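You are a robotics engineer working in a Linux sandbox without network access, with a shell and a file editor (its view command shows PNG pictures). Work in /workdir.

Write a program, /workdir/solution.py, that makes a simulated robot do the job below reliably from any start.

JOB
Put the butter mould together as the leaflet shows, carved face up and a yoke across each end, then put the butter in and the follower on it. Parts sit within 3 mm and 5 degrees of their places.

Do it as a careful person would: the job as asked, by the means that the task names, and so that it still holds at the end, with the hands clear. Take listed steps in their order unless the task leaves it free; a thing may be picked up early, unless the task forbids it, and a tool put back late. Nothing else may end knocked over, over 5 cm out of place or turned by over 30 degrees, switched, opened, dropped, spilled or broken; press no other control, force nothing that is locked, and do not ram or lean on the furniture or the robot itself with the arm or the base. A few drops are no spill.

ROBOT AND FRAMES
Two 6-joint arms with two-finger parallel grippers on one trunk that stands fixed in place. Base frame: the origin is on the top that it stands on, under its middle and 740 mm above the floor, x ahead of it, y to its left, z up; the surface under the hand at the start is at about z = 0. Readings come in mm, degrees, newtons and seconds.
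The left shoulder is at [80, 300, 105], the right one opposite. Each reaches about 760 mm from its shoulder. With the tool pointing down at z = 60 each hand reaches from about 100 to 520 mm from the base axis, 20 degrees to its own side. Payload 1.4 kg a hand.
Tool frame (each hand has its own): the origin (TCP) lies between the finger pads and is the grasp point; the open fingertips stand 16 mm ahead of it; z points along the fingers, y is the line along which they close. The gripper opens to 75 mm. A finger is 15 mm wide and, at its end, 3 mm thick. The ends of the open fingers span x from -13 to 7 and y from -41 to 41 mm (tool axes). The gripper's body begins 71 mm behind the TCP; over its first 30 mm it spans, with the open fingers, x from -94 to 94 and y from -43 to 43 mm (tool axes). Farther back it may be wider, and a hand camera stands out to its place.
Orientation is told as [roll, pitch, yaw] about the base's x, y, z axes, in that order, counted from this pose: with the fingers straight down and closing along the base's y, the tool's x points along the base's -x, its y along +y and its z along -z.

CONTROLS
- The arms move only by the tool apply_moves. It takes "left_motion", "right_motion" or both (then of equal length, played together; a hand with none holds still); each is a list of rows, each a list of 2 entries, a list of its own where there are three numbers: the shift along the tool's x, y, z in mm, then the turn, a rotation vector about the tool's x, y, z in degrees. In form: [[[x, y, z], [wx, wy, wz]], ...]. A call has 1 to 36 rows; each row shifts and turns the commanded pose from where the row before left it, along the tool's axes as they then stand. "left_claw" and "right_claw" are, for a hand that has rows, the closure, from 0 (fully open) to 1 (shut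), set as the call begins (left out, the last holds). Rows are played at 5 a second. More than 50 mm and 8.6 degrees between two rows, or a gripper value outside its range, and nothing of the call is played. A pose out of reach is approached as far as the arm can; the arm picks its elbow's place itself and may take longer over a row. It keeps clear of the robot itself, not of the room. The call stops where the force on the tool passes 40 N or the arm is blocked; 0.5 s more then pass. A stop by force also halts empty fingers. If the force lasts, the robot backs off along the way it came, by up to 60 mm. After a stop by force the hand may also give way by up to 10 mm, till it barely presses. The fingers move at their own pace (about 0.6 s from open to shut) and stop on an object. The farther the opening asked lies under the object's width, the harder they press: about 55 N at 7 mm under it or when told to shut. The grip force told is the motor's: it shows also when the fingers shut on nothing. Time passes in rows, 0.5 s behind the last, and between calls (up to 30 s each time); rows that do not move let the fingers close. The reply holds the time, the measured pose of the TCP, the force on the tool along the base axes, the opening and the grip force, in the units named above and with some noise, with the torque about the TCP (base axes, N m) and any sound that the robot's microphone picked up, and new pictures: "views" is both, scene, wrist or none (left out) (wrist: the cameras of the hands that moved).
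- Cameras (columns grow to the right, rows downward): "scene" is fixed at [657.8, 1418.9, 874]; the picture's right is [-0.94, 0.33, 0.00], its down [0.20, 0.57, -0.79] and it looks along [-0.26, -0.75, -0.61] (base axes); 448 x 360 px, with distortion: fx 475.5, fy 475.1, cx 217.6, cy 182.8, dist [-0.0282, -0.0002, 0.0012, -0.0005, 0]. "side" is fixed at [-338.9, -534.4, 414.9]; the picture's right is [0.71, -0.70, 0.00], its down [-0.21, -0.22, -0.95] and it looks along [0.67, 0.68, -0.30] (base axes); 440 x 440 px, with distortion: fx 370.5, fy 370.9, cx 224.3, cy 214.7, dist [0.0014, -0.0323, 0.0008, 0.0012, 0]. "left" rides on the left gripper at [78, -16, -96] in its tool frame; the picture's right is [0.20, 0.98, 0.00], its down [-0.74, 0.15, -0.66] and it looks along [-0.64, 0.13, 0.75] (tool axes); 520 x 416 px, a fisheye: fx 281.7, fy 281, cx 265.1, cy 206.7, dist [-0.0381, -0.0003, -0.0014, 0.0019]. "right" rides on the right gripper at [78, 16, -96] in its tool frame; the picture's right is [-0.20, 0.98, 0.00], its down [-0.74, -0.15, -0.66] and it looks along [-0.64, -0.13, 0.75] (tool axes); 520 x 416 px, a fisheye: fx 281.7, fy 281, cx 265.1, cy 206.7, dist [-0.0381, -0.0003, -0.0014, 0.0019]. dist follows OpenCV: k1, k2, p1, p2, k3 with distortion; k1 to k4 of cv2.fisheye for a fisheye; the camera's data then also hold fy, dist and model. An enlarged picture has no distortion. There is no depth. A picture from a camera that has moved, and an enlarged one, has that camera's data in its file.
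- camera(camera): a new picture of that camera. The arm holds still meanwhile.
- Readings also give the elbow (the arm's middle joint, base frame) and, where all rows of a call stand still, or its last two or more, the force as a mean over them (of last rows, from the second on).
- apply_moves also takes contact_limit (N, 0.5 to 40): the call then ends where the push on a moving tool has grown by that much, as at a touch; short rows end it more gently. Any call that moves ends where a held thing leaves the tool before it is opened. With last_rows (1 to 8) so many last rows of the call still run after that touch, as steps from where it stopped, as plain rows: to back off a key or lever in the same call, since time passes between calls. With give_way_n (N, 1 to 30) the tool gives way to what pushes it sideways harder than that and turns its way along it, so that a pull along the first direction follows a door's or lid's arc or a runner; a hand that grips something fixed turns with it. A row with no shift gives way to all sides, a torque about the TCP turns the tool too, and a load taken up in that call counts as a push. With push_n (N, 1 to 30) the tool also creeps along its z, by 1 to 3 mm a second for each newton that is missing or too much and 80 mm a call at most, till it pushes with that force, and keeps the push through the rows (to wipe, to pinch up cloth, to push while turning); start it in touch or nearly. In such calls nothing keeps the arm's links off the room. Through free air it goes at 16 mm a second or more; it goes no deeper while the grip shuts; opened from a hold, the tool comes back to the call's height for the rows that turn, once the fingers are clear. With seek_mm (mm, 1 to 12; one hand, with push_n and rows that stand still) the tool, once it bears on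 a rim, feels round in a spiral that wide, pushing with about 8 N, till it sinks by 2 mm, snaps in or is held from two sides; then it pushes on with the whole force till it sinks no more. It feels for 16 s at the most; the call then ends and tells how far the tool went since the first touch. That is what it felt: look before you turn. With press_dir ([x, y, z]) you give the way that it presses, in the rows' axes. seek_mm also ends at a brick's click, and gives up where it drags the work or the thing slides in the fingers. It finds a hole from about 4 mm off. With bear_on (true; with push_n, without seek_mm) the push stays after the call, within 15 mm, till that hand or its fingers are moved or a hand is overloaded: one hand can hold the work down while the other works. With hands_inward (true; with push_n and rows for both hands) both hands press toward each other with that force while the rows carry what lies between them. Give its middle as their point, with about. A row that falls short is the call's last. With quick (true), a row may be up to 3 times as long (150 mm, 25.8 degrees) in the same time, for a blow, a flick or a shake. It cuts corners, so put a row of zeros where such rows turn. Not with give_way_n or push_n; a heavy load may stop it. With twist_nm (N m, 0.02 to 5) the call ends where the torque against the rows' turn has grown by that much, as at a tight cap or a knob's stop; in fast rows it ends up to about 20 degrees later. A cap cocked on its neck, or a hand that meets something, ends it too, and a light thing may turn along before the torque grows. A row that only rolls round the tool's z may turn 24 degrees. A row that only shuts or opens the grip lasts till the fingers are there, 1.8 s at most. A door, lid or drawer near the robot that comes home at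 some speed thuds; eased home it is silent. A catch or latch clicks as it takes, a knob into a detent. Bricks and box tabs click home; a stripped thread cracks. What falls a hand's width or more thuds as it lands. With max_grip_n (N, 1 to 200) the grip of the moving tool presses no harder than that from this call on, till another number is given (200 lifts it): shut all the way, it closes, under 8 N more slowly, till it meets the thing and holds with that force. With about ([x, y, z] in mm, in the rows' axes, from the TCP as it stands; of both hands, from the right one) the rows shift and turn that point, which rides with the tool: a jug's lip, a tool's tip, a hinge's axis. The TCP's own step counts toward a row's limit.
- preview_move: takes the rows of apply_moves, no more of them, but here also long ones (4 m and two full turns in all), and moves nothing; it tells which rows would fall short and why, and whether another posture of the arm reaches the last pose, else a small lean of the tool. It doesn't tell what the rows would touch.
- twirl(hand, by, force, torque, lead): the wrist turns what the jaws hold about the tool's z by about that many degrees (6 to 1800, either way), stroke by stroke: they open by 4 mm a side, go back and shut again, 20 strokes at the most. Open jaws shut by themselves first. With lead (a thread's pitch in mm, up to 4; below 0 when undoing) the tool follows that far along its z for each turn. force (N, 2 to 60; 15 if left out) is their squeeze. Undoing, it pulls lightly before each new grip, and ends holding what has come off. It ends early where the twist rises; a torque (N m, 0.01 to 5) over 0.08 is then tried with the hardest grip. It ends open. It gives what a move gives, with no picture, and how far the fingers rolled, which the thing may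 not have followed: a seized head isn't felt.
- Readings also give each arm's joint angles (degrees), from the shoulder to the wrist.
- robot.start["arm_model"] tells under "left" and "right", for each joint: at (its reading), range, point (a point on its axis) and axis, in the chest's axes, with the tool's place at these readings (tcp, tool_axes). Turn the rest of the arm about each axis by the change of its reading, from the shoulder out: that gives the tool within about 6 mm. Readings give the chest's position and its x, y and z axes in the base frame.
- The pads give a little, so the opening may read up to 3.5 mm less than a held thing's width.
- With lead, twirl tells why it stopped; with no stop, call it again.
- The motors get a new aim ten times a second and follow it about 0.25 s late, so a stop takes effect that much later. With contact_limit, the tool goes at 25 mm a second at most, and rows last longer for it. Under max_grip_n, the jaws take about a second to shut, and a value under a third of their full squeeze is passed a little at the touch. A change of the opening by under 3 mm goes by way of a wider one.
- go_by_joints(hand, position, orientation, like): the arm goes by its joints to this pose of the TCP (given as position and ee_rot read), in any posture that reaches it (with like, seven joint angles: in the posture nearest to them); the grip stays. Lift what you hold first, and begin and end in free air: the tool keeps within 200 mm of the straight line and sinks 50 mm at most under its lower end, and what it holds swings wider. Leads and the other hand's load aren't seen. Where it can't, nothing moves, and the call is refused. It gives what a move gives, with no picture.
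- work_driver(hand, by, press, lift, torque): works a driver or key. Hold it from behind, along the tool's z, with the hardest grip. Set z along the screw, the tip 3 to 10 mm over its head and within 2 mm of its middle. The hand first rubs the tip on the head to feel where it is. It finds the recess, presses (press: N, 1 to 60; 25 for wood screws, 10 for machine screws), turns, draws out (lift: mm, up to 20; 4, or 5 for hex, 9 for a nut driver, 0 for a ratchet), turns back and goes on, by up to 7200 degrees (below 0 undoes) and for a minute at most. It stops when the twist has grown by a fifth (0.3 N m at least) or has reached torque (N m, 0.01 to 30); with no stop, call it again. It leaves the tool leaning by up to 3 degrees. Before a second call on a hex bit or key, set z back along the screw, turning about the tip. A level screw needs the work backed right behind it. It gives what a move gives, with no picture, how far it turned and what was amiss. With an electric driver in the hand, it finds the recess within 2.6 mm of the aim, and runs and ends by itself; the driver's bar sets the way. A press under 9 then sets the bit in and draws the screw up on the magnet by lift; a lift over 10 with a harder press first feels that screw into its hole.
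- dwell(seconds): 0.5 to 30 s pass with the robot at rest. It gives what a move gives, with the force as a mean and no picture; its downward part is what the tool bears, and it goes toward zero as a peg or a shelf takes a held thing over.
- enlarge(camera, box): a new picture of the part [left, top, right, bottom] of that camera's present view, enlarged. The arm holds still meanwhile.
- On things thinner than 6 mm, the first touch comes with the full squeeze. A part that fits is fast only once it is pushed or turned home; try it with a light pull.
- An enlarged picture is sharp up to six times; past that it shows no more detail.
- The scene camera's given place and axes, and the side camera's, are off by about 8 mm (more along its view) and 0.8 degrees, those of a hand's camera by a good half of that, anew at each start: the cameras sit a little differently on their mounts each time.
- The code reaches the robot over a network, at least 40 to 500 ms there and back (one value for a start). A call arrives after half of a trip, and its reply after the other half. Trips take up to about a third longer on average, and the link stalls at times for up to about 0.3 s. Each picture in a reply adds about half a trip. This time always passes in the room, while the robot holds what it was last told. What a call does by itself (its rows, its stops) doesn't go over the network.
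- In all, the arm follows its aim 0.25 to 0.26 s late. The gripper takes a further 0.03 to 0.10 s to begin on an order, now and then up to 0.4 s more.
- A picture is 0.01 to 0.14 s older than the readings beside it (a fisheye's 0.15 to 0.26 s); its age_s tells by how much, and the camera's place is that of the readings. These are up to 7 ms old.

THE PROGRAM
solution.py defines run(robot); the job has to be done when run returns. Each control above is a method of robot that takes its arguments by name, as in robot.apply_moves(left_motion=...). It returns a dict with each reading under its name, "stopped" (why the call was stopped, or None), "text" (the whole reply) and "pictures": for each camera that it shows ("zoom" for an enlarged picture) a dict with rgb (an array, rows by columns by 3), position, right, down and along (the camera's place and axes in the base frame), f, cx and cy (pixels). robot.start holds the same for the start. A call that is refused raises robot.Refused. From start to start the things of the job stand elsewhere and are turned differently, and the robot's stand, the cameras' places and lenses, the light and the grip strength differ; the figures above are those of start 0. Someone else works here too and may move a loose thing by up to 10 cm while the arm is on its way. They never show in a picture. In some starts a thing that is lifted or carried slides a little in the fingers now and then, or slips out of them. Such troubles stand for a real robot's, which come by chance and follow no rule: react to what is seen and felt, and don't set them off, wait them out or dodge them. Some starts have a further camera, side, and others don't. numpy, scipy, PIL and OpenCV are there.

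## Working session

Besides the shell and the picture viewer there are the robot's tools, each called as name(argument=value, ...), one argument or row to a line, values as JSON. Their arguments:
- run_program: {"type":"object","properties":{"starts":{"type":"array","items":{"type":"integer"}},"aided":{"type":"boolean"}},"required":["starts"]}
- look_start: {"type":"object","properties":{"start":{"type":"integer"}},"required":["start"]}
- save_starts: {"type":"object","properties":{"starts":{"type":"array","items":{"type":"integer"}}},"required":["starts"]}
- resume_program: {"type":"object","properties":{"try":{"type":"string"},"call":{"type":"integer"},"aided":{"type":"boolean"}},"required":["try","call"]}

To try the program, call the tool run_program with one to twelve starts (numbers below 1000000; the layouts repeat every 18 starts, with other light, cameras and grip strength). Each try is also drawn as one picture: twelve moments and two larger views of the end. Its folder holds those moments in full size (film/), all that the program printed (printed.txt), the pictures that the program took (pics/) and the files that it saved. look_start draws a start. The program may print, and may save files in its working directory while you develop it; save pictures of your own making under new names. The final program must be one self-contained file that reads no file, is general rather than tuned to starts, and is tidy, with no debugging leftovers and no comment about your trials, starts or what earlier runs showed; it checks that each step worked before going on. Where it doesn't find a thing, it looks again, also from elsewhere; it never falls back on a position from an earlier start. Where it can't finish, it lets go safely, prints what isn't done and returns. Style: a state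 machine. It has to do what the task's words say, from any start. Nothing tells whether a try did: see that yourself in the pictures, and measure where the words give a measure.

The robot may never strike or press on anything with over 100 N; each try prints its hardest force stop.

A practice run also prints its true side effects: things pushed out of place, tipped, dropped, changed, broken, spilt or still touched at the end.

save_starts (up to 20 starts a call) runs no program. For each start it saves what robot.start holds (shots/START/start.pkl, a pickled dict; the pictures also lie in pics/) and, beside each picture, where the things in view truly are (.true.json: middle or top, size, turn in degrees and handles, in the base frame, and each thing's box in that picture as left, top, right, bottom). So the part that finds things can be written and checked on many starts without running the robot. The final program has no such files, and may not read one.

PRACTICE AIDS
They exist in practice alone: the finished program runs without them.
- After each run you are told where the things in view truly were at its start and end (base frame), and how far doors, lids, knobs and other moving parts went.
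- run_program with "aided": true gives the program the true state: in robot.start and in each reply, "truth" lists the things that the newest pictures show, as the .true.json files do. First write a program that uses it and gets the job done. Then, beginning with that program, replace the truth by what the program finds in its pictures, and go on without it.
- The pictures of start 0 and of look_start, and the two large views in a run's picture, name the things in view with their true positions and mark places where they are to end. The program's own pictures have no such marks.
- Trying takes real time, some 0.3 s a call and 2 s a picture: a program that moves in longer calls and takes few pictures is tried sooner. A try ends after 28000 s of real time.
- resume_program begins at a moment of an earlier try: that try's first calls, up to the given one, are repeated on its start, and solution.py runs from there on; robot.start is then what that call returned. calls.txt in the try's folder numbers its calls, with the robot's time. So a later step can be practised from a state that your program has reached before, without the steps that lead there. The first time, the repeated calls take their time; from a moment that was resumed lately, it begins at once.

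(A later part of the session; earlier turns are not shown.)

```bash
cd /workdir; cat src/g_scene.py src/f_arm.py
```

```text
# ---------------------------------------------------------------- the scene

FIT_NOISE = spread(0.25, 0.12)
FLAT_ON_TOP = spread([0.6, 0.6, 0.3], [0.3, 0.3, 0.5])      # a part in its holder or on its seat
NUDGED = spread([1.5, 1.5, 0], [0, 0, 0.8])                 # a thing on the table after it was touched
SHIFTED = spread([9, 9, 0], [0, 0, 6])                      # one that has been pushed
LET_GO = spread(2, 2)                                       # a part that has been let go over its seat
ASTRAY = spread(4, 4)                                       # one that has missed it
GRIPPED = spread([0.5, 2, 0.5], [2, 0.5, 2])                # one on which the pads have just closed


class Thing(Frame):
    def __init__(self, kind):
        self.kind, self.shape = kind, kind.shape
        self.lost = True        # its place is not known, or it is no longer there
        self.fallen = False     # it may lie anyhow
        self.missed = False     # the last picture should have shown it, and did not
        self.seat = None        # the number of the seat that it has been put on


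class Scene:
    """Finds the things in the hands' pictures and keeps track of them."""

    def __init__(self, robot):
        self.belief, self.table = Belief(), Tabletop()
        self.arms = [Arm(robot, self.belief, hand) for hand in HANDS]
        self.base = Thing(BASE)
        self.things = [self.base]
        for kind in (SIDE_HOLDER, END_HOLDER):
            holder = Thing(kind)
            self.things.append(holder)
            for place in kind.rack[1]:
                self.things.append(Thing(kind.rack[0]))
                self.things[-1].lost = False
                self.belief.place(self.things[-1], holder, place, FLAT_ON_TOP)
        self.things += [Thing(kind) for kind in (PRINT, FOLLOWER, BUTTER, YOKE, YOKE)]
        self.snapshots, self.eye = [], Frame()      # pictures since a part fell, and a frame for their cameras

    def other(self, arm):
        return self.arms[arm is self.arms[0]]

    def standing(self):
        return [thing for thing in self.things if thing.parent is None and not thing.lost]

    def strays(self):
        """Fallen parts that have yet to be found. They may hide other things."""
        return [thing for thing in self.things if thing.lost and thing.fallen]

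    def known(self, thing):
        return not any(getattr(link, "lost", False) for link in thing.lineage())

    def riders(self, thing):
        return [other for other in self.things if other.parent is thing and not other.lost]

    def bulk(self, thing):
        """Its shape with all that stands in it."""
        return Shape.joined([(thing.shape, np.eye(4))] + [(rider.shape, rider.local) for rider in self.riders(thing)])

    def solids(self, viewer=np.eye(4), without=()):
        return [(thing.shape, inverse(viewer) @ thing.pose()) for thing in self.things if self.known(thing) and thing not in without]

    def obstacles(self, arm, without):
        """All that may hide these things from the arm's camera, in its axes."""
        other, camera = self.other(arm), arm.camera.pose()
        return self.solids(camera, without) + hand_solids(other.opening, inverse(camera) @ other.tool.pose())

    def track(self, picture, arm, thing):
        """Refines the pose of a thing with its riders. False if it is not there; None if it is out of view."""
        shape, group = self.bulk(thing), [thing, *self.riders(thing)]
        others = self.obstacles(arm, group)
        expected, covariance = self.belief.expect(thing, arm.camera)
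        points = apply(expected, shape.points[::5])
        hidden = first_hits(others, unit(points))[0] < np.linalg.norm(points, axis=1) - 15
        in_view = np.mean(picture.shows(points) & ~hidden)
        doubt, distance = np.sqrt(np.trace(covariance[:3, :3])), np.linalg.norm(expected[:3, 3])
        if in_view < np.interp(doubt, (4, 12), (0.15, 0.6)) or distance > 300 + 2.5 * shape.radius:
            return None
        holder = next((each for each in self.arms if each.held is thing), None)
        leeway = holder.sliding() if holder else ASTRAY if thing.parent or thing.fallen else SHIFTED
        covariance = 1.5 * covariance + spread(0.7, 0.3)
        fit = picture.fit(shape, expected, covariance, others)
        if fit is None:
            return None
        if fit.quality < 0.8:
            second = picture.fit(shape, expected, covariance + leeway + spread(2, 0), others)
            if second and second.quality > max(fit.quality + 0.08, 0.6):
                fit = second
        if fit.quality < (0.7 if self.strays() else 0.5) or thing is not arm.held and picture.colour(shape, fit.pose, others)[0] < 0.6:
            return False if in_view > 0.5 and not self.strays() else None
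        noise = FIT_NOISE * (3 if len(group) > 1 else 1)
        for frame, doubt in ((thing, leeway), (arm.linkage, np.diag(JOINT_DOUBT ** 2) / 4)):
            if self.belief.surprise(thing, arm.camera, fit, noise) > 3.5:
                self.belief.loosen(frame, doubt)
        self.belief.fuse(thing, arm.camera, fit, noise)
        arm.landmarks += thing.kind in (BASE, SIDE_HOLDER) and in_view > 0.3
        return True

    def examine(self, arm):
        """Finds how far the part in the other hand has swung between the pads. Tells whether it was seen."""
        holder, picture = self.other(arm), arm.picture()
        part, pads = holder.held, holder.pads()
        self.study(arm)
        self.belief.loosen(part, holder.sliding())
        expected, covariance = self.belief.expect(part, arm.camera)
        swings = [pads @ turn(Y, angle) @ inverse(pads) for angle in range(-70, 71, 10)]
        fits = [picture.fit(part.shape, expected @ swing, covariance, self.obstacles(arm, [part])) for swing in swings]
        best = max(filter(None, fits), key=lambda fit: fit.quality, default=None)
        if best is None or best.quality < 0.55:
            return False
        angle = to_twist(inverse(expected @ pads) @ best.pose @ pads)[4] / DEG
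        self.belief.place(part, holder.tool, part.local @ pads @ turn(Y, angle) @ inverse(pads), holder.sliding())
        return self.track(picture, arm, part)

    def splay(self, arm):
        """By how many degrees the side boards lean apart."""
        picture, total = arm.picture(), 0
        for board in (rider for rider in self.riders(self.base) if rider.kind is SIDE):
            expected, covariance = self.belief.expect(board, arm.camera)
            fit = picture.fit(board.shape, expected, covariance + spread(0.3, [4, 0, 0]), self.solids(arm.camera.pose(), [board]))
            if fit and fit.quality > 0.5:
                total -= to_twist(inverse(expected) @ fit.pose)[3] / DEG
        return total

    def misfit(self, part, goal):
        """How far a corner of the part lies from where it would with the part at this goal on the base."""
        return np.linalg.norm(apply(part.pose() - self.base.pose() @ goal, part.shape.corners), axis=1).max()

    def detect(self, picture, arm, thing, overhead):
        """Looks for a lost thing anywhere on the table in this picture. What was thought to stand in its place is lost in turn."""
        shape, camera = self.bulk(thing), arm.camera.pose()
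        lying = spread([8, 8, 5], [7, 7, 6]) if thing.kind is BUTTER else spread([8, 8, 0.3], [0.2, 0.2, 6])
        viewing = self.belief.expect(self.belief.ground, arm.camera)[1]
        others, fits = self.solids(camera), []
        for T in overhead.spot(shape)[:3]:
            if picture.resembles(thing.kind, shape, inverse(camera) @ T, others):
                carry = adjoint(inverse(T))
                fit = picture.fit(shape, inverse(camera) @ T, lying + carry @ viewing @ carry.T, others)
                if fit and fit.quality > 0.62 and picture.resembles(thing.kind, shape, fit.pose, others) and picture.knob(thing.kind, fit.pose) >= 0:
                    fits.append((fit, T))
        if fits:
            fit, T = max(fits, key=lambda entry: entry[0].quality)
            seen = camera @ fit.pose
            self.belief.place(thing, None, flat(*seen[:2, 3], 0, yaw_of(seen)), lying + spread([40, 40, 0], [0, 0, 10]))
            self.belief.fuse(thing, arm.camera, fit, 3 * FIT_NOISE)
            for other in self.standing():
                other.lost = gap_to([(shape, thing.pose())], apply(other.pose(), other.shape.points)) < -8
            thing.lost = False
        return bool(fits)

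    def free_seats(self, kind):
        """The numbers of the seats that are left for parts of this kind, each with a pose on the base."""
        taken = [thing.seat for thing in self.things if thing.kind is kind]
        return [(seat, goal) for seat, goals in enumerate(kind.seats) if seat not in taken for goal in goals]

    def find_fallen(self, part):
        """Looks for a fallen part in the last pictures together: the more there have been, the wider and more leniently."""
        views, more = [Clues(*snapshot, self.solids()) for snapshot in self.snapshots[-5:]], len(self.snapshots) - 3
        back = self.table.limit[np.abs(Tabletop.YS - part.local[1, 3]) < 120].min(initial=650) + 15
        hints = [self.base.pose() @ goal for _, goal in self.free_seats(part.kind)]
        found = locate(part.kind, views, part.local, 60 + 15 * more, back, hints, max(0.78 - 0.03 * more, 0.66))
        if found:
            self.belief.place(part, None, found[0], spread(6, 6))
            for view, fit in zip(views, found[1]):
                if fit and fit.quality > 0.6:
                    self.belief.place(self.eye, None, view.camera, spread(1.5, 0.3))
                    self.belief.fuse(part, self.eye, fit, FIT_NOISE)
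            self.bed(part)
            part.lost = False
        return bool(found)

    def bed(self, part):
        """A fallen part that is about as low as the table rests on it, and lies flat unless it clearly leans."""
        T, shape, doubt = part.pose(), part.shape, spread(2, 1.5)
        if lowest(shape, T[None])[0] < 5:
            levelled = T @ poses_from(Rotation.align_vectors([T[2, :3]], [nearest_axis(T[2, :3])])[0].as_matrix()[None], shape.middle, 0)[0]
            if np.abs(apply(T, shape.corners) - apply(levelled, shape.corners)).max() < 3.2:
                T, doubt = levelled, spread([2, 2, 0.3], [0.3, 0.3, 1.5])
            T = raised(T, -lowest(shape, T[None])[0])
        carry = adjoint(pose(rotation=T[:3, :3].T))
        self.belief.place(part, None, T, carry @ doubt @ carry.T)

    def lose(self, thing, fallen_at=None):
        """Notes that a thing is not where it was, and where it may have fallen."""
        if fallen_at is not None:
            self.belief.place(thing, None, pose(fallen_at, thing.pose()[:3, :3]), ASTRAY)
            thing.fallen, thing.seat = True, None
        thing.lost = True
        if thing.fallen:
            self.snapshots = []

    def attach(self, thing, parent, doubt):
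        """From now on the thing moves with this parent."""
        self.belief.place(thing, parent, inverse(parent.pose()) @ thing.pose() if parent else thing.pose(), doubt)

    def study(self, arm, *focus):
        """Tracks what stands on the table, what is held and what is in focus, and looks for what is lost. Gives what it saw."""
        picture, standing = arm.picture(), self.standing()
        struck = [rider for thing in standing for rider in self.riders(thing)] if self.strays() else []
        seen = []
        for thing in dict.fromkeys(filter(None, [*standing, *struck, arm.held, *focus])):
            found = self.known(thing) and self.track(picture, arm, thing)
            thing.missed = found is False
            if found:
                seen.append(thing)
            elif thing.missed and thing in standing:
                self.lose(thing)
        self.snapshots += [(picture, arm.camera.pose())] * bool(self.strays())
        overhead = None
        for thing in self.things:
            if thing.lost and not thing.fallen:
                overhead = overhead or Overhead(picture, arm.camera.pose(), self.solids(arm.camera.pose()))
                if self.detect(picture, arm, thing, overhead):
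                    overhead = None
                    seen.append(thing)
        self.table.learn(picture, arm.camera.pose(), self.solids(arm.camera.pose()))
        return seen


# ---------------------------------------------------------------- an arm

JOINT_DOUBT = np.array([0.5, 0.6, 0.9, 2.3, 2.3, 2.5])     # degrees between a joint and its reading
WOBBLE = spread(1.0, 0.22)      # what steady offsets leave unexplained of the tool's pose
FRICTION = np.array([0.1, 0.23, 0.22, 0.66, 0.74, 0.55])   # degrees by which a moving joint trails its command
SLID = spread([4, 0.5, 4], [1, 5, 1])   # how a part may slide and turn between the pads
WIDEST = 75


class Setback(Exception):
    """A step did not go as planned."""


def surface_points(shape, spacing):
    """Points over a shape's surface, about so far apart."""
    lattice = box(*(np.linspace(a, b, int((b - a) / spacing) + 2) for a, b in zip(shape.low, shape.high)))
    depth = shape.distance(lattice)
    return np.vstack([lattice[(depth > -spacing / 2) & (depth < 0.01)], shape.points[::int(spacing / 3)], shape.corners])


FINGER_POINTS = surface_points(FINGERS[1], 7)
BODY_POINTS = np.vstack([surface_points(PALM, 18), surface_points(CAMERA_CASE, 18)])


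def finger_points(opening):
    finger = FINGER_POINTS + (0, opening / 2, 0)
    return np.vstack([finger, finger * (1, -1, 1)])


def hand_points(opening):
    return np.vstack([finger_points(opening), BODY_POINTS])


def hub(joints):
    """The posture with the same swivel and roll in which the hand is high up and drawn in."""
    return joints * (1, 0, 0, 0, 0, 1) + (0, -8, 78, 72, 90, 0)


class Arm:
    """Moves one arm through joint readings, and keeps its frames in the belief up to date."""

    def __init__(self, robot, belief, hand):
        self.robot, self.belief, self.hand = robot, belief, hand
        self.kinematics = Kinematics(robot.start, hand)
        self.rest = hub(np.array([55 * np.sign(self.kinematics.foot[1]) * self.kinematics.signs[0], 0, 0, 0, 0, 0]))
        self.foot, self.linkage, self.tool, self.camera = Frame(), Linkage(self.kinematics), Frame(), Frame()
        self.command = self.reading = tool_reading(robot.start, hand)
        self.held, self.calibrated = None, False
        self.trail = [self.command]     # the poses of the last call
        self.landmarks = 0      # how often its camera has measured a large thing
        self.shot = robot.start["pictures"][hand]
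        self.lens = Lens(self.shot)
        axes = Rotation.from_matrix(np.column_stack([self.shot[way] for way in ("right", "down", "along")]))
        belief.place(self.foot, None, np.eye(4), spread(20, 0.5))
        belief.place(self.linkage, self.foot, self.reading, np.diag(JOINT_DOUBT ** 2))
        belief.place(self.tool, self.linkage, np.eye(4), WOBBLE)
        belief.place(self.camera, self.tool, inverse(self.reading) @ pose(self.shot["position"], axes.as_matrix()), spread(5, 0.45))
        self.note(robot.start)
        belief.fuse(self.linkage, belief.ground, Fit(self.reading, spread(1, 0), np.zeros(6), 1), spread([2, 2, 3], 0))

    @property
    def joints(self):
        return self.linkage.readings

    def note(self, reply):
        reading = tool_reading(reply, self.hand)
        moved = to_twist(inverse(self.reading) @ reading)
        keep = np.exp(-np.linalg.norm(moved * (1, 1, 1, 200, 200, 200)) / 250)
        self.belief.loosen(self.tool, (1 - keep ** 2) * WOBBLE, keep)
        self.tool.local = from_twist(keep * to_twist(self.tool.local))
        self.reading, self.opening, self.bearing = reading, reply[self.hand + "_grip_width"], reply[self.hand + "_contact_force"][2]
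        self.linkage.readings = self.kinematics.solve(reading)[0]
        self.linkage.nudge(0)
        self.shot = (reply.get("pictures") or {}).get(self.hand)

    def solve(self, T):
        """The joint readings at which the tool truly stands at T, and the room left to the limits."""
        return self.kinematics.solve(inverse(self.foot.local) @ T @ inverse(self.tool.local), self.linkage.offsets)

    def tool_at(self, joints):
        return self.foot.local @ self.kinematics.tool(joints + self.linkage.offsets) @ self.tool.local

    def steps(self, waypoints, pace):
        """Poses to command along straight lines between the joint waypoints, at most pace mm apart."""
        poses = []
        for a, b in zip(waypoints, waypoints[1:]):
            probes = [self.kinematics.tool(q) for q in np.linspace(a, b, 7)]
            moves = np.array([to_twist(inverse(A) @ B) for A, B in zip(probes, probes[1:])]) * 6
            shift, swing = np.linalg.norm(moves[:, :3], axis=1).max(), np.linalg.norm(moves[:, 3:], axis=1).max()
            count = int(np.ceil(max(shift / pace, swing / DEG / min(pace / 4, 7.5), 1e-9)))
            poses += [self.kinematics.tool(q) for q in np.linspace(a, b, count + 1)[1:]]
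        return poses

    @staticmethod
    def rows(poses):
        twists = [to_twist(inverse(A) @ B) for A, B in zip(poses, poses[1:])]
        return [[twist[:3].tolist(), (twist[3:] / DEG).tolist()] for twist in twists]

    def cramp(self, T):
        """Asks the robot about the way down to this pose. A cost: zero with room to spare, infinite where the hand meets its body."""
        now, goal = self.kinematics.solve(self.command)[0], self.solve(raised(T, 60))[0]
        path = np.vstack([np.linspace(a, b, 6)[1:] for a, b in ((now, hub(now)), (hub(now), hub(goal)), (hub(goal), goal))])
        inward = unit((self.kinematics.foot - T[:3, 3]) * (1, 1, 0))
        joints = [self.solve(pose(margin * inward + height * Z) @ T)[0] + offsets
                  for margin in (3, 12) for height in (60, 40, 20, 0) for offsets in (0, self.linkage.offsets)]
        reply = self.robot.preview_move(**{self.hand + "_motion": self.rows([self.command, *map(self.kinematics.tool, [*path, *joints])])})
        short = [int(row) - len(path) for row in re.findall(r"\d+", reply["text"].split("(")[0]) if int(row) > len(path)]
        return 0 if not short else 3 if min(short) > len(joints) / 2 else np.inf

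    def play(self, poses, opening=None, look=False, **options):
        """Commands the poses, one a row. Raises a Setback where the arm is stopped or falls short."""
        if opening is not None:
            options[self.hand + "_claw"] = float(np.clip(1 - opening / WIDEST, 0, 1))
        poses = list(poses) or [self.command]
        poses += poses[-1:] * (2 if look else 0)
        for first in range(0, len(poses), 36):
            part = poses[first:first + 36]
            self.trail = [self.command] + part
            options[self.hand + "_motion"] = self.rows(self.trail)
            reply = self.robot.apply_moves(views="wrist" if look and first + 36 >= len(poses) else "none", **options)
            self.command = part[-1]
            self.note(reply)
            trouble = reply["stopped"] or next((key for key in reply if "out of reach" in key), None)
            if trouble:
                self.command = self.reading
                raise Setback(f"the {self.hand} arm was stopped: {trouble}")

    def travel(self, waypoints, pace=40, **options):
        """Goes through free air. A command that has come to lie far from the reading is set back onto it."""
        self.play(self.steps([self.kinematics.solve(self.command)[0], *waypoints], pace), **options)
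        lead = to_twist(inverse(self.reading) @ self.command)
        if np.linalg.norm(lead[:3]) > 7 or np.linalg.norm(lead[3:]) > 3 * DEG:
            self.command = self.reading

    def glide(self, targets, pace=8, start=None, **options):
        """Leads the tool along straight lines through the poses, each joint commanded ahead by its friction."""
        here = self.tool.pose() if start is None else start
        joints, poses = self.solve(here)[0], []
        lead = np.clip(self.kinematics.solve(self.command)[0] - joints, -FRICTION, FRICTION)
        for target in targets:
            twist = to_twist(inverse(here) @ target)
            count = 1 + int(max(np.linalg.norm(twist[:3]), 2 * np.linalg.norm(twist[3:]) / DEG) / pace)
            for share in np.linspace(0, 1, count + 1)[1:]:
                following, room = self.solve(here @ from_twist(share * twist))
                if room < -3:
                    raise Setback(f"the {self.hand} arm cannot reach that far")
                lead, joints = np.clip(lead + 3 * (following - joints), -FRICTION, FRICTION), following
                poses.append(self.kinematics.tool(np.clip(joints + lead, *(self.kinematics.limits + (0.3, -0.3)).T)))
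            here = target
        self.play(poses, **options)

    def settle(self, T, **options):
        """Comes to rest at the pose by a dying tremor, which leaves no joint stuck short of its command."""
        patterns = np.array(list(itertools.product((1, -1), repeat=6))) * FRICTION
        calmest = patterns[np.linalg.norm(patterns @ self.kinematics.jacobian(self.joints).T * (1, 1, 2, 90, 90, 90), axis=1).argmin()]
        tremor = np.outer(np.linspace(3.4, 0.7, 12) * (-1) ** np.arange(12), calmest)
        joints = np.clip(self.solve(T)[0] + np.pad(tremor, ((0, 2), (0, 0))), *(self.kinematics.limits + (0.3, -0.3)).T)
        self.play([*self.steps([self.kinematics.solve(self.command)[0], joints[0]], 15), *map(self.kinematics.tool, joints[1:])], **options)
        self.command = self.command @ from_twist(0.7 * to_twist(inverse(self.command) @ self.reading))

    def grip(self, opening, squeeze=200):
        self.play([self.command] * 3, opening, max_grip_n=squeeze)

    def clasps(self, width):
        return abs(self.opening - width + 1.5) < 3.5

    def pads(self):
        """The middle of the pads in the axes of what they hold."""
        return inverse(self.held.local) @ pose(PAD * Z)

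    def sliding(self):
        return adjoint(self.pads()) @ SLID @ adjoint(self.pads()).T

    def moment_ago(self):
        """Where the hand was half a second before its last call ended."""
        places = np.array(self.trail)[:, :3, 3]
        return places[max(np.linalg.norm(places - self.reading[:3, 3], axis=1).argmin() - 3, 0)]

    def limbs(self, joints):
        """Points along the middle of its links."""
        links = self.kinematics.chain(joints)[1]
        return np.linspace(links[1:4], links[2:5], 6).reshape(-1, 3)

    def load(self):
        """Points on the hand and on what it holds, in the tool's axes."""
        held = [apply(self.held.local, np.vstack([self.held.shape.corners, self.held.shape.points[::12]]))] if self.held else []
        return np.vstack([hand_points(self.opening), *held])

    def picture(self):
        """The picture from where the arm stands. The fingers in it tell where the camera sits."""
        if self.shot is None:
            self.shot = self.robot.camera(camera=self.hand)["pictures"][self.hand]
        if not self.calibrated and self.opening > 60:
            expected, covariance = self.belief.expect(self.tool, self.camera)
            roots = Shape.of(box((-94, 9), (-70, 70), (-101, -42)))
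            picture = Picture(self.shot["rgb"], self.lens, self.lens.clear_view([(roots, expected)]))
            fit = picture.fit(Shape.joined(finger_solids(self.opening)), expected, covariance, dark=True)
            if fit and fit.quality > 0.6:
                self.belief.fuse(self.tool, self.camera, fit, spread(0.4, 0.5))
                self.calibrated = True
        return Picture(self.shot["rgb"], self.lens, self.clear_view(self.opening))

    def clear_view(self, opening):
        return self.lens.clear_view(hand_solids(opening, inverse(self.camera.local))[:3])
```

```bash
cd /workdir; cat src/b_things.py src/c_kinematics.py src/e_belief.py
```

```text
# ---------------------------------------------------------------- the things of the job
# A thing's origin lies under its middle, with x along its length and z up as it sits in the mould.

def base_shape():
    top = (10, 22)
    return Shape.of(box((-115, 115), (-65, 65), (0, 10)), box((-30.6, 30.6), (-12.6, 12.6), (10, 15)),
                    *mirrored(box((-115, 115), (37.5, 65), top), Y), *mirrored(box((90.7, 115), (-37.5, 37.5), top), X),
                    *mirrored(box((-90.7, 90.7), (12.6, 24.5), top), Y), *mirrored(box((30.6, 90.7), (-12.6, 12.6), top), X))


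def print_block_shape():
    """The carving shows a border line and a dot."""
    border = [mark for side in (1, -1) for edge in (0.8, -0.8)
              for mark in line((-41, side * 20 + edge, 19), (41, side * 20 + edge, 19))
              + line((side * 45 + edge, -16, 19), (side * 45 + edge, 16, 19))]
    return Shape.of(box((-49, 49), (-24.5, 24.5), (6, 19)), box((-30, 30), (-12.2, 12.2), (0, 6)), marks=border + circle(5.6, 19))


def side_board_shape():
    """Its dados are on the -y face, its notches in the top edge."""
    spans = [(49.6, 60.8, -1, 67), (60.8, 66.5, -6, 67), (66.5, 81.9, -6, 59.5), (81.9, 90, -6, 67)]
    ends = [piece for near, far, face, top in spans for piece in mirrored(box((near, far), (face, 6), (0, top)), X)]
    return Shape.of(box((-49.6, 49.6), (-6, 6), (0, 67)), *ends)


def end_board_shape():
    outline = [(20, 56)] + [(10 + 10 * np.cos(a * DEG), 62 + 10 * np.sin(a * DEG)) for a in (0, 30, 60, 90)]
    tab = np.array([(side * x, y, z) for x, z in outline for side in (1, -1) for y in (-5, 5)])
    return Shape.of(box((-29.5, 29.5), (-5, 5), (0, 56)), tab)


def holder_shape(length, width, slot, slot_width):
    xs = (-length / 2, length / 2)
    inner, outer = slot - slot_width / 2, slot + slot_width / 2
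    return Shape.of(box(xs, (-width / 2, width / 2), (0, 8)), box(xs, (-inner, inner), (8, 22)),
                    *mirrored(box(xs, (outer, width / 2), (8, 22)), Y))


HOVER = 9       # how far a part waits above the mould before it goes in


@dataclass
class Lead:
    """How a part finds its opening along one of its axes: tilted, with one edge first, which is then pushed to its wall."""

    rim: float              # how high the part is above its seat when that edge reaches the opening
    half: float             # how far the edge lies from the middle
    tilt: float
    back: float             # how far the edge keeps from its wall on the way in
    push: float             # how far beyond the wall it is then led
    level: float = 0        # how high the edge lies on the part
    outward: int = 0        # 1 or -1 where it has to be the outer or the inner edge


@dataclass(eq=False)
class Kind:
    name: str
    shape: Shape
    hues: tuple             # the range of its colour, from yellow to red, against the table's
    rack: tuple = ()        # for a holder: the kind it holds, and where
    seats: tuple = ()       # its places on the base: for each, the poses in which it may sit there
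    leads: tuple = ()       # along its length and across it
    drop: float = 0         # how far above its seat it has to be let go
    slack: float = 3.3      # how far off its corners may seem to be when it sits
    holds: tuple = ()       # (x, z) of the places where the pads may take it
    width: float = 0        # between the pads
    headings: tuple = (0, 180)      # of the hand that takes it
    squeeze: float = 200
    spare_holds: tuple = ()         # for when it lies anyhow: the axis across which the pads close, the width, and places
    knob: float = 0         # the height of a reddish knob on it
    reversible: bool = False        # it may sit either way up

    def corners(self, goal):
        """The corners that may go first into this seat, as signs along the part's length and across it."""
        outward = np.sign(goal[:2, 3] @ goal[:2, :2])
        return list(itertools.product(*([way * lead.outward] if lead.outward else [1, -1] for way, lead in zip(outward, self.leads))))

    def entry(self, corner, height, shifts, tilts, swivel=0):
        """The part in its seat's axes, tilted about the leading corner, which is so high and so far beyond its walls."""
        part = flat(*np.multiply(corner, shifts), height, swivel)
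        for axis, way, lead, tilt in zip((X, Y), corner, self.leads, tilts):
            edge = pose(way * lead.half * axis + lead.level * Z)
            part = part @ edge @ turn(np.cross(Z, axis), way * tilt) @ inverse(edge)
        return part

    def waiting(self, corner, slant=1):
        """The part just above its seat, with this share of its tilts."""
        along, across = self.leads
        return self.entry(corner, along.rim + HOVER, (-along.back, -across.back), (slant * along.tilt, slant * across.tilt))


def both_ways(x, y, z, yaw):
    return flat(x, y, z, yaw), flat(x, y, z, yaw + 180)


YELLOW, WOOD, RED, DARK = (-0.5, -0.08), (-0.17, 0.13), (0.13, 0.5), (0, 0.5)
BASE = Kind("base", base_shape(), (-0.13, 0.3))
PRINT = Kind("print block", print_block_shape(), RED, seats=(both_ways(0, 0, 16, 0),),
             leads=(Lead(6, 30, 3, 3, 2), Lead(6, 12.2, 6, 3, 2)), holds=((0, 16.5), (20, 16.5), (-20, 16.5)), width=49,
             spare_holds=((Y, 49, box((-38, -22, 22, 38), (0,), (9.8, 15))), (Z, 13, box((-41, 41), (-12, 0, 12), (12.5,)))))
SIDE = Kind("side board", side_board_shape(), WOOD, seats=((flat(0, 31, 12, 0),), (flat(0, -31, 12, 180),)),
            leads=(Lead(10, 90, 1.5, 3, 2), Lead(10, 6, 10, 3.5, 2.5, outward=-1)),
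            holds=tuple((x, 52) for x in (0, 20, -20, 36, -36)), width=12,
            spare_holds=((Z, 67, box((-86, -58, -30, 0, 30, 58, 86), (-5.5, -2.5, 2.5, 5.5), (33.5,))),
                         (Y, 12, box((-72, -36, 0, 36, 72), (0,), (12, 48)))))
END = Kind("end board", end_board_shape(), WOOD, seats=(both_ways(55.1, 0, 22, 90), both_ways(-55.1, 0, 22, 90)),
           leads=(Lead(57, 29.5, 6, 2, 2.2), Lead(57, 5, 10, 2.5, 2)), holds=((0, 54), (0, 60), (0, 65)), width=10,
           spare_holds=((X, 59, box((0,), (-5.5, -3.5, 0, 3.5, 5.5), (5, 25, 50))), (Z, 72, box((0,), (-3.5, 3.5), (36,))),
                        (Y, 10, box((-22, 0, 22), (0,), (8, 28, 48)))))
YOKE = Kind("yoke", Shape.of(box((-51, 51), (-7, 7), (15, 32)), *mirrored(box((38.5, 51), (-7, 7), (0, 15)), X)), DARK,
            seats=(both_ways(74.2, 0, 56.5, 90), both_ways(-74.2, 0, 56.5, 90)),
            leads=(Lead(22.5, 38.5, 4, -2.5, -2), Lead(7.5, 7, 9, 2.5, 2, level=15, outward=1)),
            holds=((0, 29), (24, 31), (-24, 31), (44, 31), (-44, 31)), width=14,
            spare_holds=((Z, 17, box((-24, 0, 24), (-2.2, 2.2), (23.5,))), (Z, 32, box((-44, 44), (-2.2, 2.2), (16,))),
                         (Y, 14, box((-44, -24, 0, 24, 44), (0,), (21,)))))
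BUTTER = Kind("butter", Shape.of(box((-48, 48), (-23.5, 23.5), (0, 36))), YELLOW, seats=(both_ways(0, 0, 35, 0),),
              leads=(Lead(59, 48, 4, 1.5, 2), Lead(44, 23.5, 4, 1.5, 0.5)), drop=23.5, slack=10,
              holds=((0, 32),), width=47, squeeze=20,
              spare_holds=((Z, 36, box((-34, 0, 34), (-10, 10), (18,))), (Y, 47, box((-34, 34), (0,), (18,)))), reversible=True)
FOLLOWER = Kind("follower", Shape.of(box((-49, 49), (-24.5, 24.5), (0, 12)),
                                     rounded=[drum((12, 12), (9, 26)), drum((13, 26), (14, 30), (14, 39), (10, 42))]),
                (YELLOW[1], WOOD[1]), seats=(both_ways(0, 0, 71, 0),), leads=(Lead(23, 49, 4, 2.5, 2.2), Lead(8, 24.5, 4, 2.5, 1.8)),
                holds=((0, 32),), width=28, headings=tuple(range(0, 360, 15)), knob=34,
                spare_holds=((Y, 49, box((-38, -22, 0, 22, 38), (0,), (3, 9.2))), (Z, 12, box((-36, 36), (-14, 0, 14), (6,)))))
SIDE_HOLDER = Kind("side board holder", holder_shape(140, 104, 32, 13.4), WOOD,
                   rack=(SIDE, (flat(0, 32, 8, 0), flat(0, -32, 8, 180))))
END_HOLDER = Kind("end board holder", holder_shape(50, 100, 30, 11.4), WOOD,
                  rack=(END, (flat(0, 30, 8, 0), flat(0, -30, 8, 180))))
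LEAFLET_ORDER = [PRINT, SIDE, SIDE, END, END, YOKE, YOKE, BUTTER, FOLLOWER]


# ---------------------------------------------------------------- the hand, in the tool's axes

TIP, PAD = 16, 9        # how far the fingertips and the middle of the pads stand ahead of the TCP
FINGER_SECTIONS = [(16, -6, 0, 2.65), (-10.7, -29.3, 1.3, 7.45), (-48, -62, 3.2, 22.9), (-71, -84, 4, 24)]  # z, back, inner, outer
FINGER_PIECES = [np.vstack([box((back, 7), (inner, outer), (z,)) for z, back, inner, outer in pair])
                 for pair in zip(FINGER_SECTIONS, FINGER_SECTIONS[1:])]
FINGERS = {side: Shape.of(*[piece * (1, side, 1) for piece in FINGER_PIECES]) for side in (1, -1)}
PALM = Shape.of(box((-94, 9), (-62, 62), (-101, -68)), box((-80, -8), (-40, 40), (-240, -101)))
CAMERA_CASE = Shape.of(box((55, 100), (-38, 38), (-128, -82)))


def finger_solids(opening):
    return [(shape, pose((0, side * opening / 2, 0))) for side, shape in FINGERS.items()]


def hand_solids(opening, tool):
    return [(shape, tool @ T) for shape, T in finger_solids(opening)] + [(PALM, tool), (CAMERA_CASE, tool)]


# ---------------------------------------------------------------- kinematics

DOWN = np.diag([-1.0, 1.0, -1.0])      # the tool's axes at roll = pitch = yaw = 0
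JOINTS = [0, 1, 3, 4, 5, 6]            # the six of the seven listed joints that move


def tool_reading(reply, hand):
    angles = Rotation.from_euler("xyz", reply[hand + "_ee_rot"], degrees=True)
    return pose(reply[hand + "_position"], angles.as_matrix() @ DOWN)


class Kinematics:
    """One arm: a swivel, three parallel pitch joints, a wrist joint across them and a roll. Angles in degrees."""

    def __init__(self, start, hand):
        model = start["arm_model"][hand]
        at, self.limits, axis = (np.array(model[key], float)[JOINTS] for key in ("at", "range", "axis"))
        point = np.array(model["point"])[JOINTS] + start["chest position"]
        outward = np.cross(axis[1], Z)
        self.signs = np.sign([axis[0, 2], axis[4] @ outward, axis[5, 2]])
        self.foot = np.r_[point[0, :2], point[1, 2]]
        self.shoulder = (point[1] - point[0]) @ outward
        self.upper, self.fore = np.linalg.norm(point[2:4] - point[1:3], axis=1)
        forearm = point[3] - point[2]
        self.crook = at[1] + at[2] - np.arctan2(forearm @ outward, forearm[2]) / DEG
        wrist = point[4] + axis[4] * ((point[5] - point[4]) @ axis[4])
        self.neck = np.linalg.norm(wrist - point[3])
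        self.reach = np.array(model["tool_axes"]) @ (np.add(model["tcp"], start["chest position"]) - wrist)

    def chain(self, q):
        """The tool's pose, a point on each joint's axis, and the axes."""
        swivel = rot(Z * self.signs[0] * q[0] * DEG)
        links = [swivel @ rot(Y * a * DEG) for a in (q[1], q[1] + q[2] - self.crook, q[1] + q[2] + q[3] - 180)]
        across = links[2] @ rot(X * self.signs[1] * (q[4] - 90) * DEG)
        R = across @ rot(Z * self.signs[2] * q[5] * DEG) @ DOWN
        steps = [self.foot, swivel[:, 0] * self.shoulder, links[0][:, 2] * self.upper, links[1][:, 2] * self.fore,
                 links[2][:, 2] * -self.neck, np.zeros(3)]
        points = np.cumsum(steps, axis=0)
        axes = [Z * self.signs[0], *[swivel[:, 1]] * 3, links[2][:, 0] * self.signs[1], across[:, 2] * self.signs[2]]
        return pose(points[5] + R @ self.reach, R), points, np.array(axes)

    def tool(self, q):
        return self.chain(q)[0]

    def jacobian(self, q):
        """The tool's twist for a degree of each joint."""
        T, points, axes = self.chain(q)
        return adjoint(inverse(T)) @ np.vstack([np.cross(points, axes).T, axes.T]) * DEG

    def solve(self, T, offsets=0):
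        """Joint angles, less the offsets, for one pose or an array of them, and the degrees left to the nearest limit."""
        R = T[..., :3, :3]
        wrist = T[..., :3, 3] - R @ self.reach - self.foot
        swivel = np.arctan2(wrist[..., 1], wrist[..., 0])
        c, s = np.cos(swivel)[..., None], np.sin(swivel)[..., None]
        M = R @ DOWN
        first, second = c * M[..., 0, :] + s * M[..., 1, :], c * M[..., 1, :] - s * M[..., 0, :]
        pitch = np.arctan2(first[..., 2], M[..., 2, 2])
        across = -np.arcsin(np.clip(second[..., 2], -1, 1))
        roll = np.arctan2(second[..., 0], second[..., 1])
        out = np.hypot(wrist[..., 0], wrist[..., 1]) - self.shoulder + self.neck * np.sin(pitch)
        up = wrist[..., 2] + self.neck * np.cos(pitch)
        cosine = (out ** 2 + up ** 2 - self.upper ** 2 - self.fore ** 2) / (2 * self.upper * self.fore)
        bend = np.arccos(np.clip(cosine, -1, 1))
        lift = np.arctan2(out, up) - np.arctan2(self.fore * np.sin(bend), self.upper + self.fore * np.cos(bend))
        elbow = bend / DEG + self.crook
        q = np.stack([self.signs[0] * swivel / DEG, lift / DEG, elbow, 180 + (pitch - lift) / DEG - elbow,
                      90 + self.signs[1] * across / DEG, self.signs[2] * roll / DEG], axis=-1) - offsets
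        room = np.minimum(q - self.limits[:, 0], self.limits[:, 1] - q).min(-1)
        stretch = np.where(cosine < 1, (bend / DEG - 15) / 2, -100 * cosine)
        return q, np.minimum(room, stretch)


# ---------------------------------------------------------------- what is believed

class Frame:
    """A pose within a parent frame, or within the base frame. Its error is a twist in the parent's axes."""

    parent = local = span = None

    def lineage(self):
        return (self.parent.lineage() if self.parent else []) + [self]

    def pose(self):
        return self.parent.pose() @ self.local if self.parent else self.local

    def basis(self):
        """What its error does to it, as a twist in its own axes."""
        return adjoint(inverse(self.local))

    def nudge(self, error):
        self.local = self.local @ from_twist(self.basis() @ error)


class Linkage(Frame):
    """The tool as the joints carry it. Its error is how far each joint stands from its reading."""

    def __init__(self, kinematics):
        self.kinematics, self.readings, self.offsets = kinematics, np.zeros(6), np.zeros(6)

    def basis(self):
        return self.kinematics.jacobian(self.readings + self.offsets)

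    def nudge(self, error):
        self.offsets = self.offsets + error
        self.local = self.kinematics.tool(self.readings + self.offsets)


class Belief:
    """An iterated Kalman filter over a tree of frames: it calibrates the arms while it locates the things."""

    def __init__(self):
        self.frames, self.covariance = [], np.zeros((0, 0))
        self.ground = Frame()
        self.place(self.ground, None, np.eye(4), np.zeros((6, 6)))

    def place(self, frame, parent, local, covariance):
        """Sets a frame anew and forgets what was known of it."""
        if frame.span is None:
            frame.span = slice(len(self.covariance), len(self.covariance) + 6)
            self.frames.append(frame)
            self.covariance = np.pad(self.covariance, (0, 6))
        frame.parent, frame.local = parent, local
        self.loosen(frame, covariance, keep=0)

    def loosen(self, frame, covariance, keep=1):
        """Adds doubt, given in the frame's own axes or, for a linkage, by its joints."""
        carry = np.eye(6) if isinstance(frame, Linkage) else adjoint(frame.local)
        self.covariance[frame.span] *= keep
        self.covariance[:, frame.span] *= keep
        self.covariance[frame.span, frame.span] += carry @ covariance @ carry.T

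    def _relation(self, frame, viewer):
        J = np.zeros((6, len(self.covariance)))
        for sign, end in ((1, frame), (-1, viewer)):
            for link in end.lineage():
                J[:, link.span] += sign * adjoint(link.pose()) @ link.basis()
        return inverse(viewer.pose()) @ frame.pose(), adjoint(inverse(frame.pose())) @ J

    def expect(self, frame, viewer):
        """The frame's pose in the viewer's axes, and its covariance."""
        T, J = self._relation(frame, viewer)
        return T, J @ self.covariance @ J.T

    def surprise(self, frame, viewer, fit, noise):
        """By how many deviations the fit lies off what was expected."""
        T, covariance = self.expect(frame, viewer)
        error = to_twist(inverse(fit.pose) @ T)
        return np.sqrt(error @ np.linalg.solve(np.eye(6) + fit.information @ (covariance + noise), fit.information @ error))

    def fuse(self, frame, viewer, fit, noise):
        damping = np.linalg.inv(np.eye(6) + fit.information @ noise)
        information, pull = damping @ fit.information, damping @ fit.pull
        total = np.zeros(len(self.covariance))
        for _ in range(3):
            T, J = self._relation(frame, viewer)
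            shared = self.covariance @ J.T
            gain = shared @ np.linalg.inv(np.eye(6) + information @ J @ shared)
            step = gain @ (pull - information @ (to_twist(inverse(fit.pose) @ T) - J @ total)) - total
            for each in self.frames:
                each.nudge(step[each.span])
            total += step
        self.covariance -= gain @ information @ shared.T
        self.covariance = (self.covariance + self.covariance.T) / 2
```

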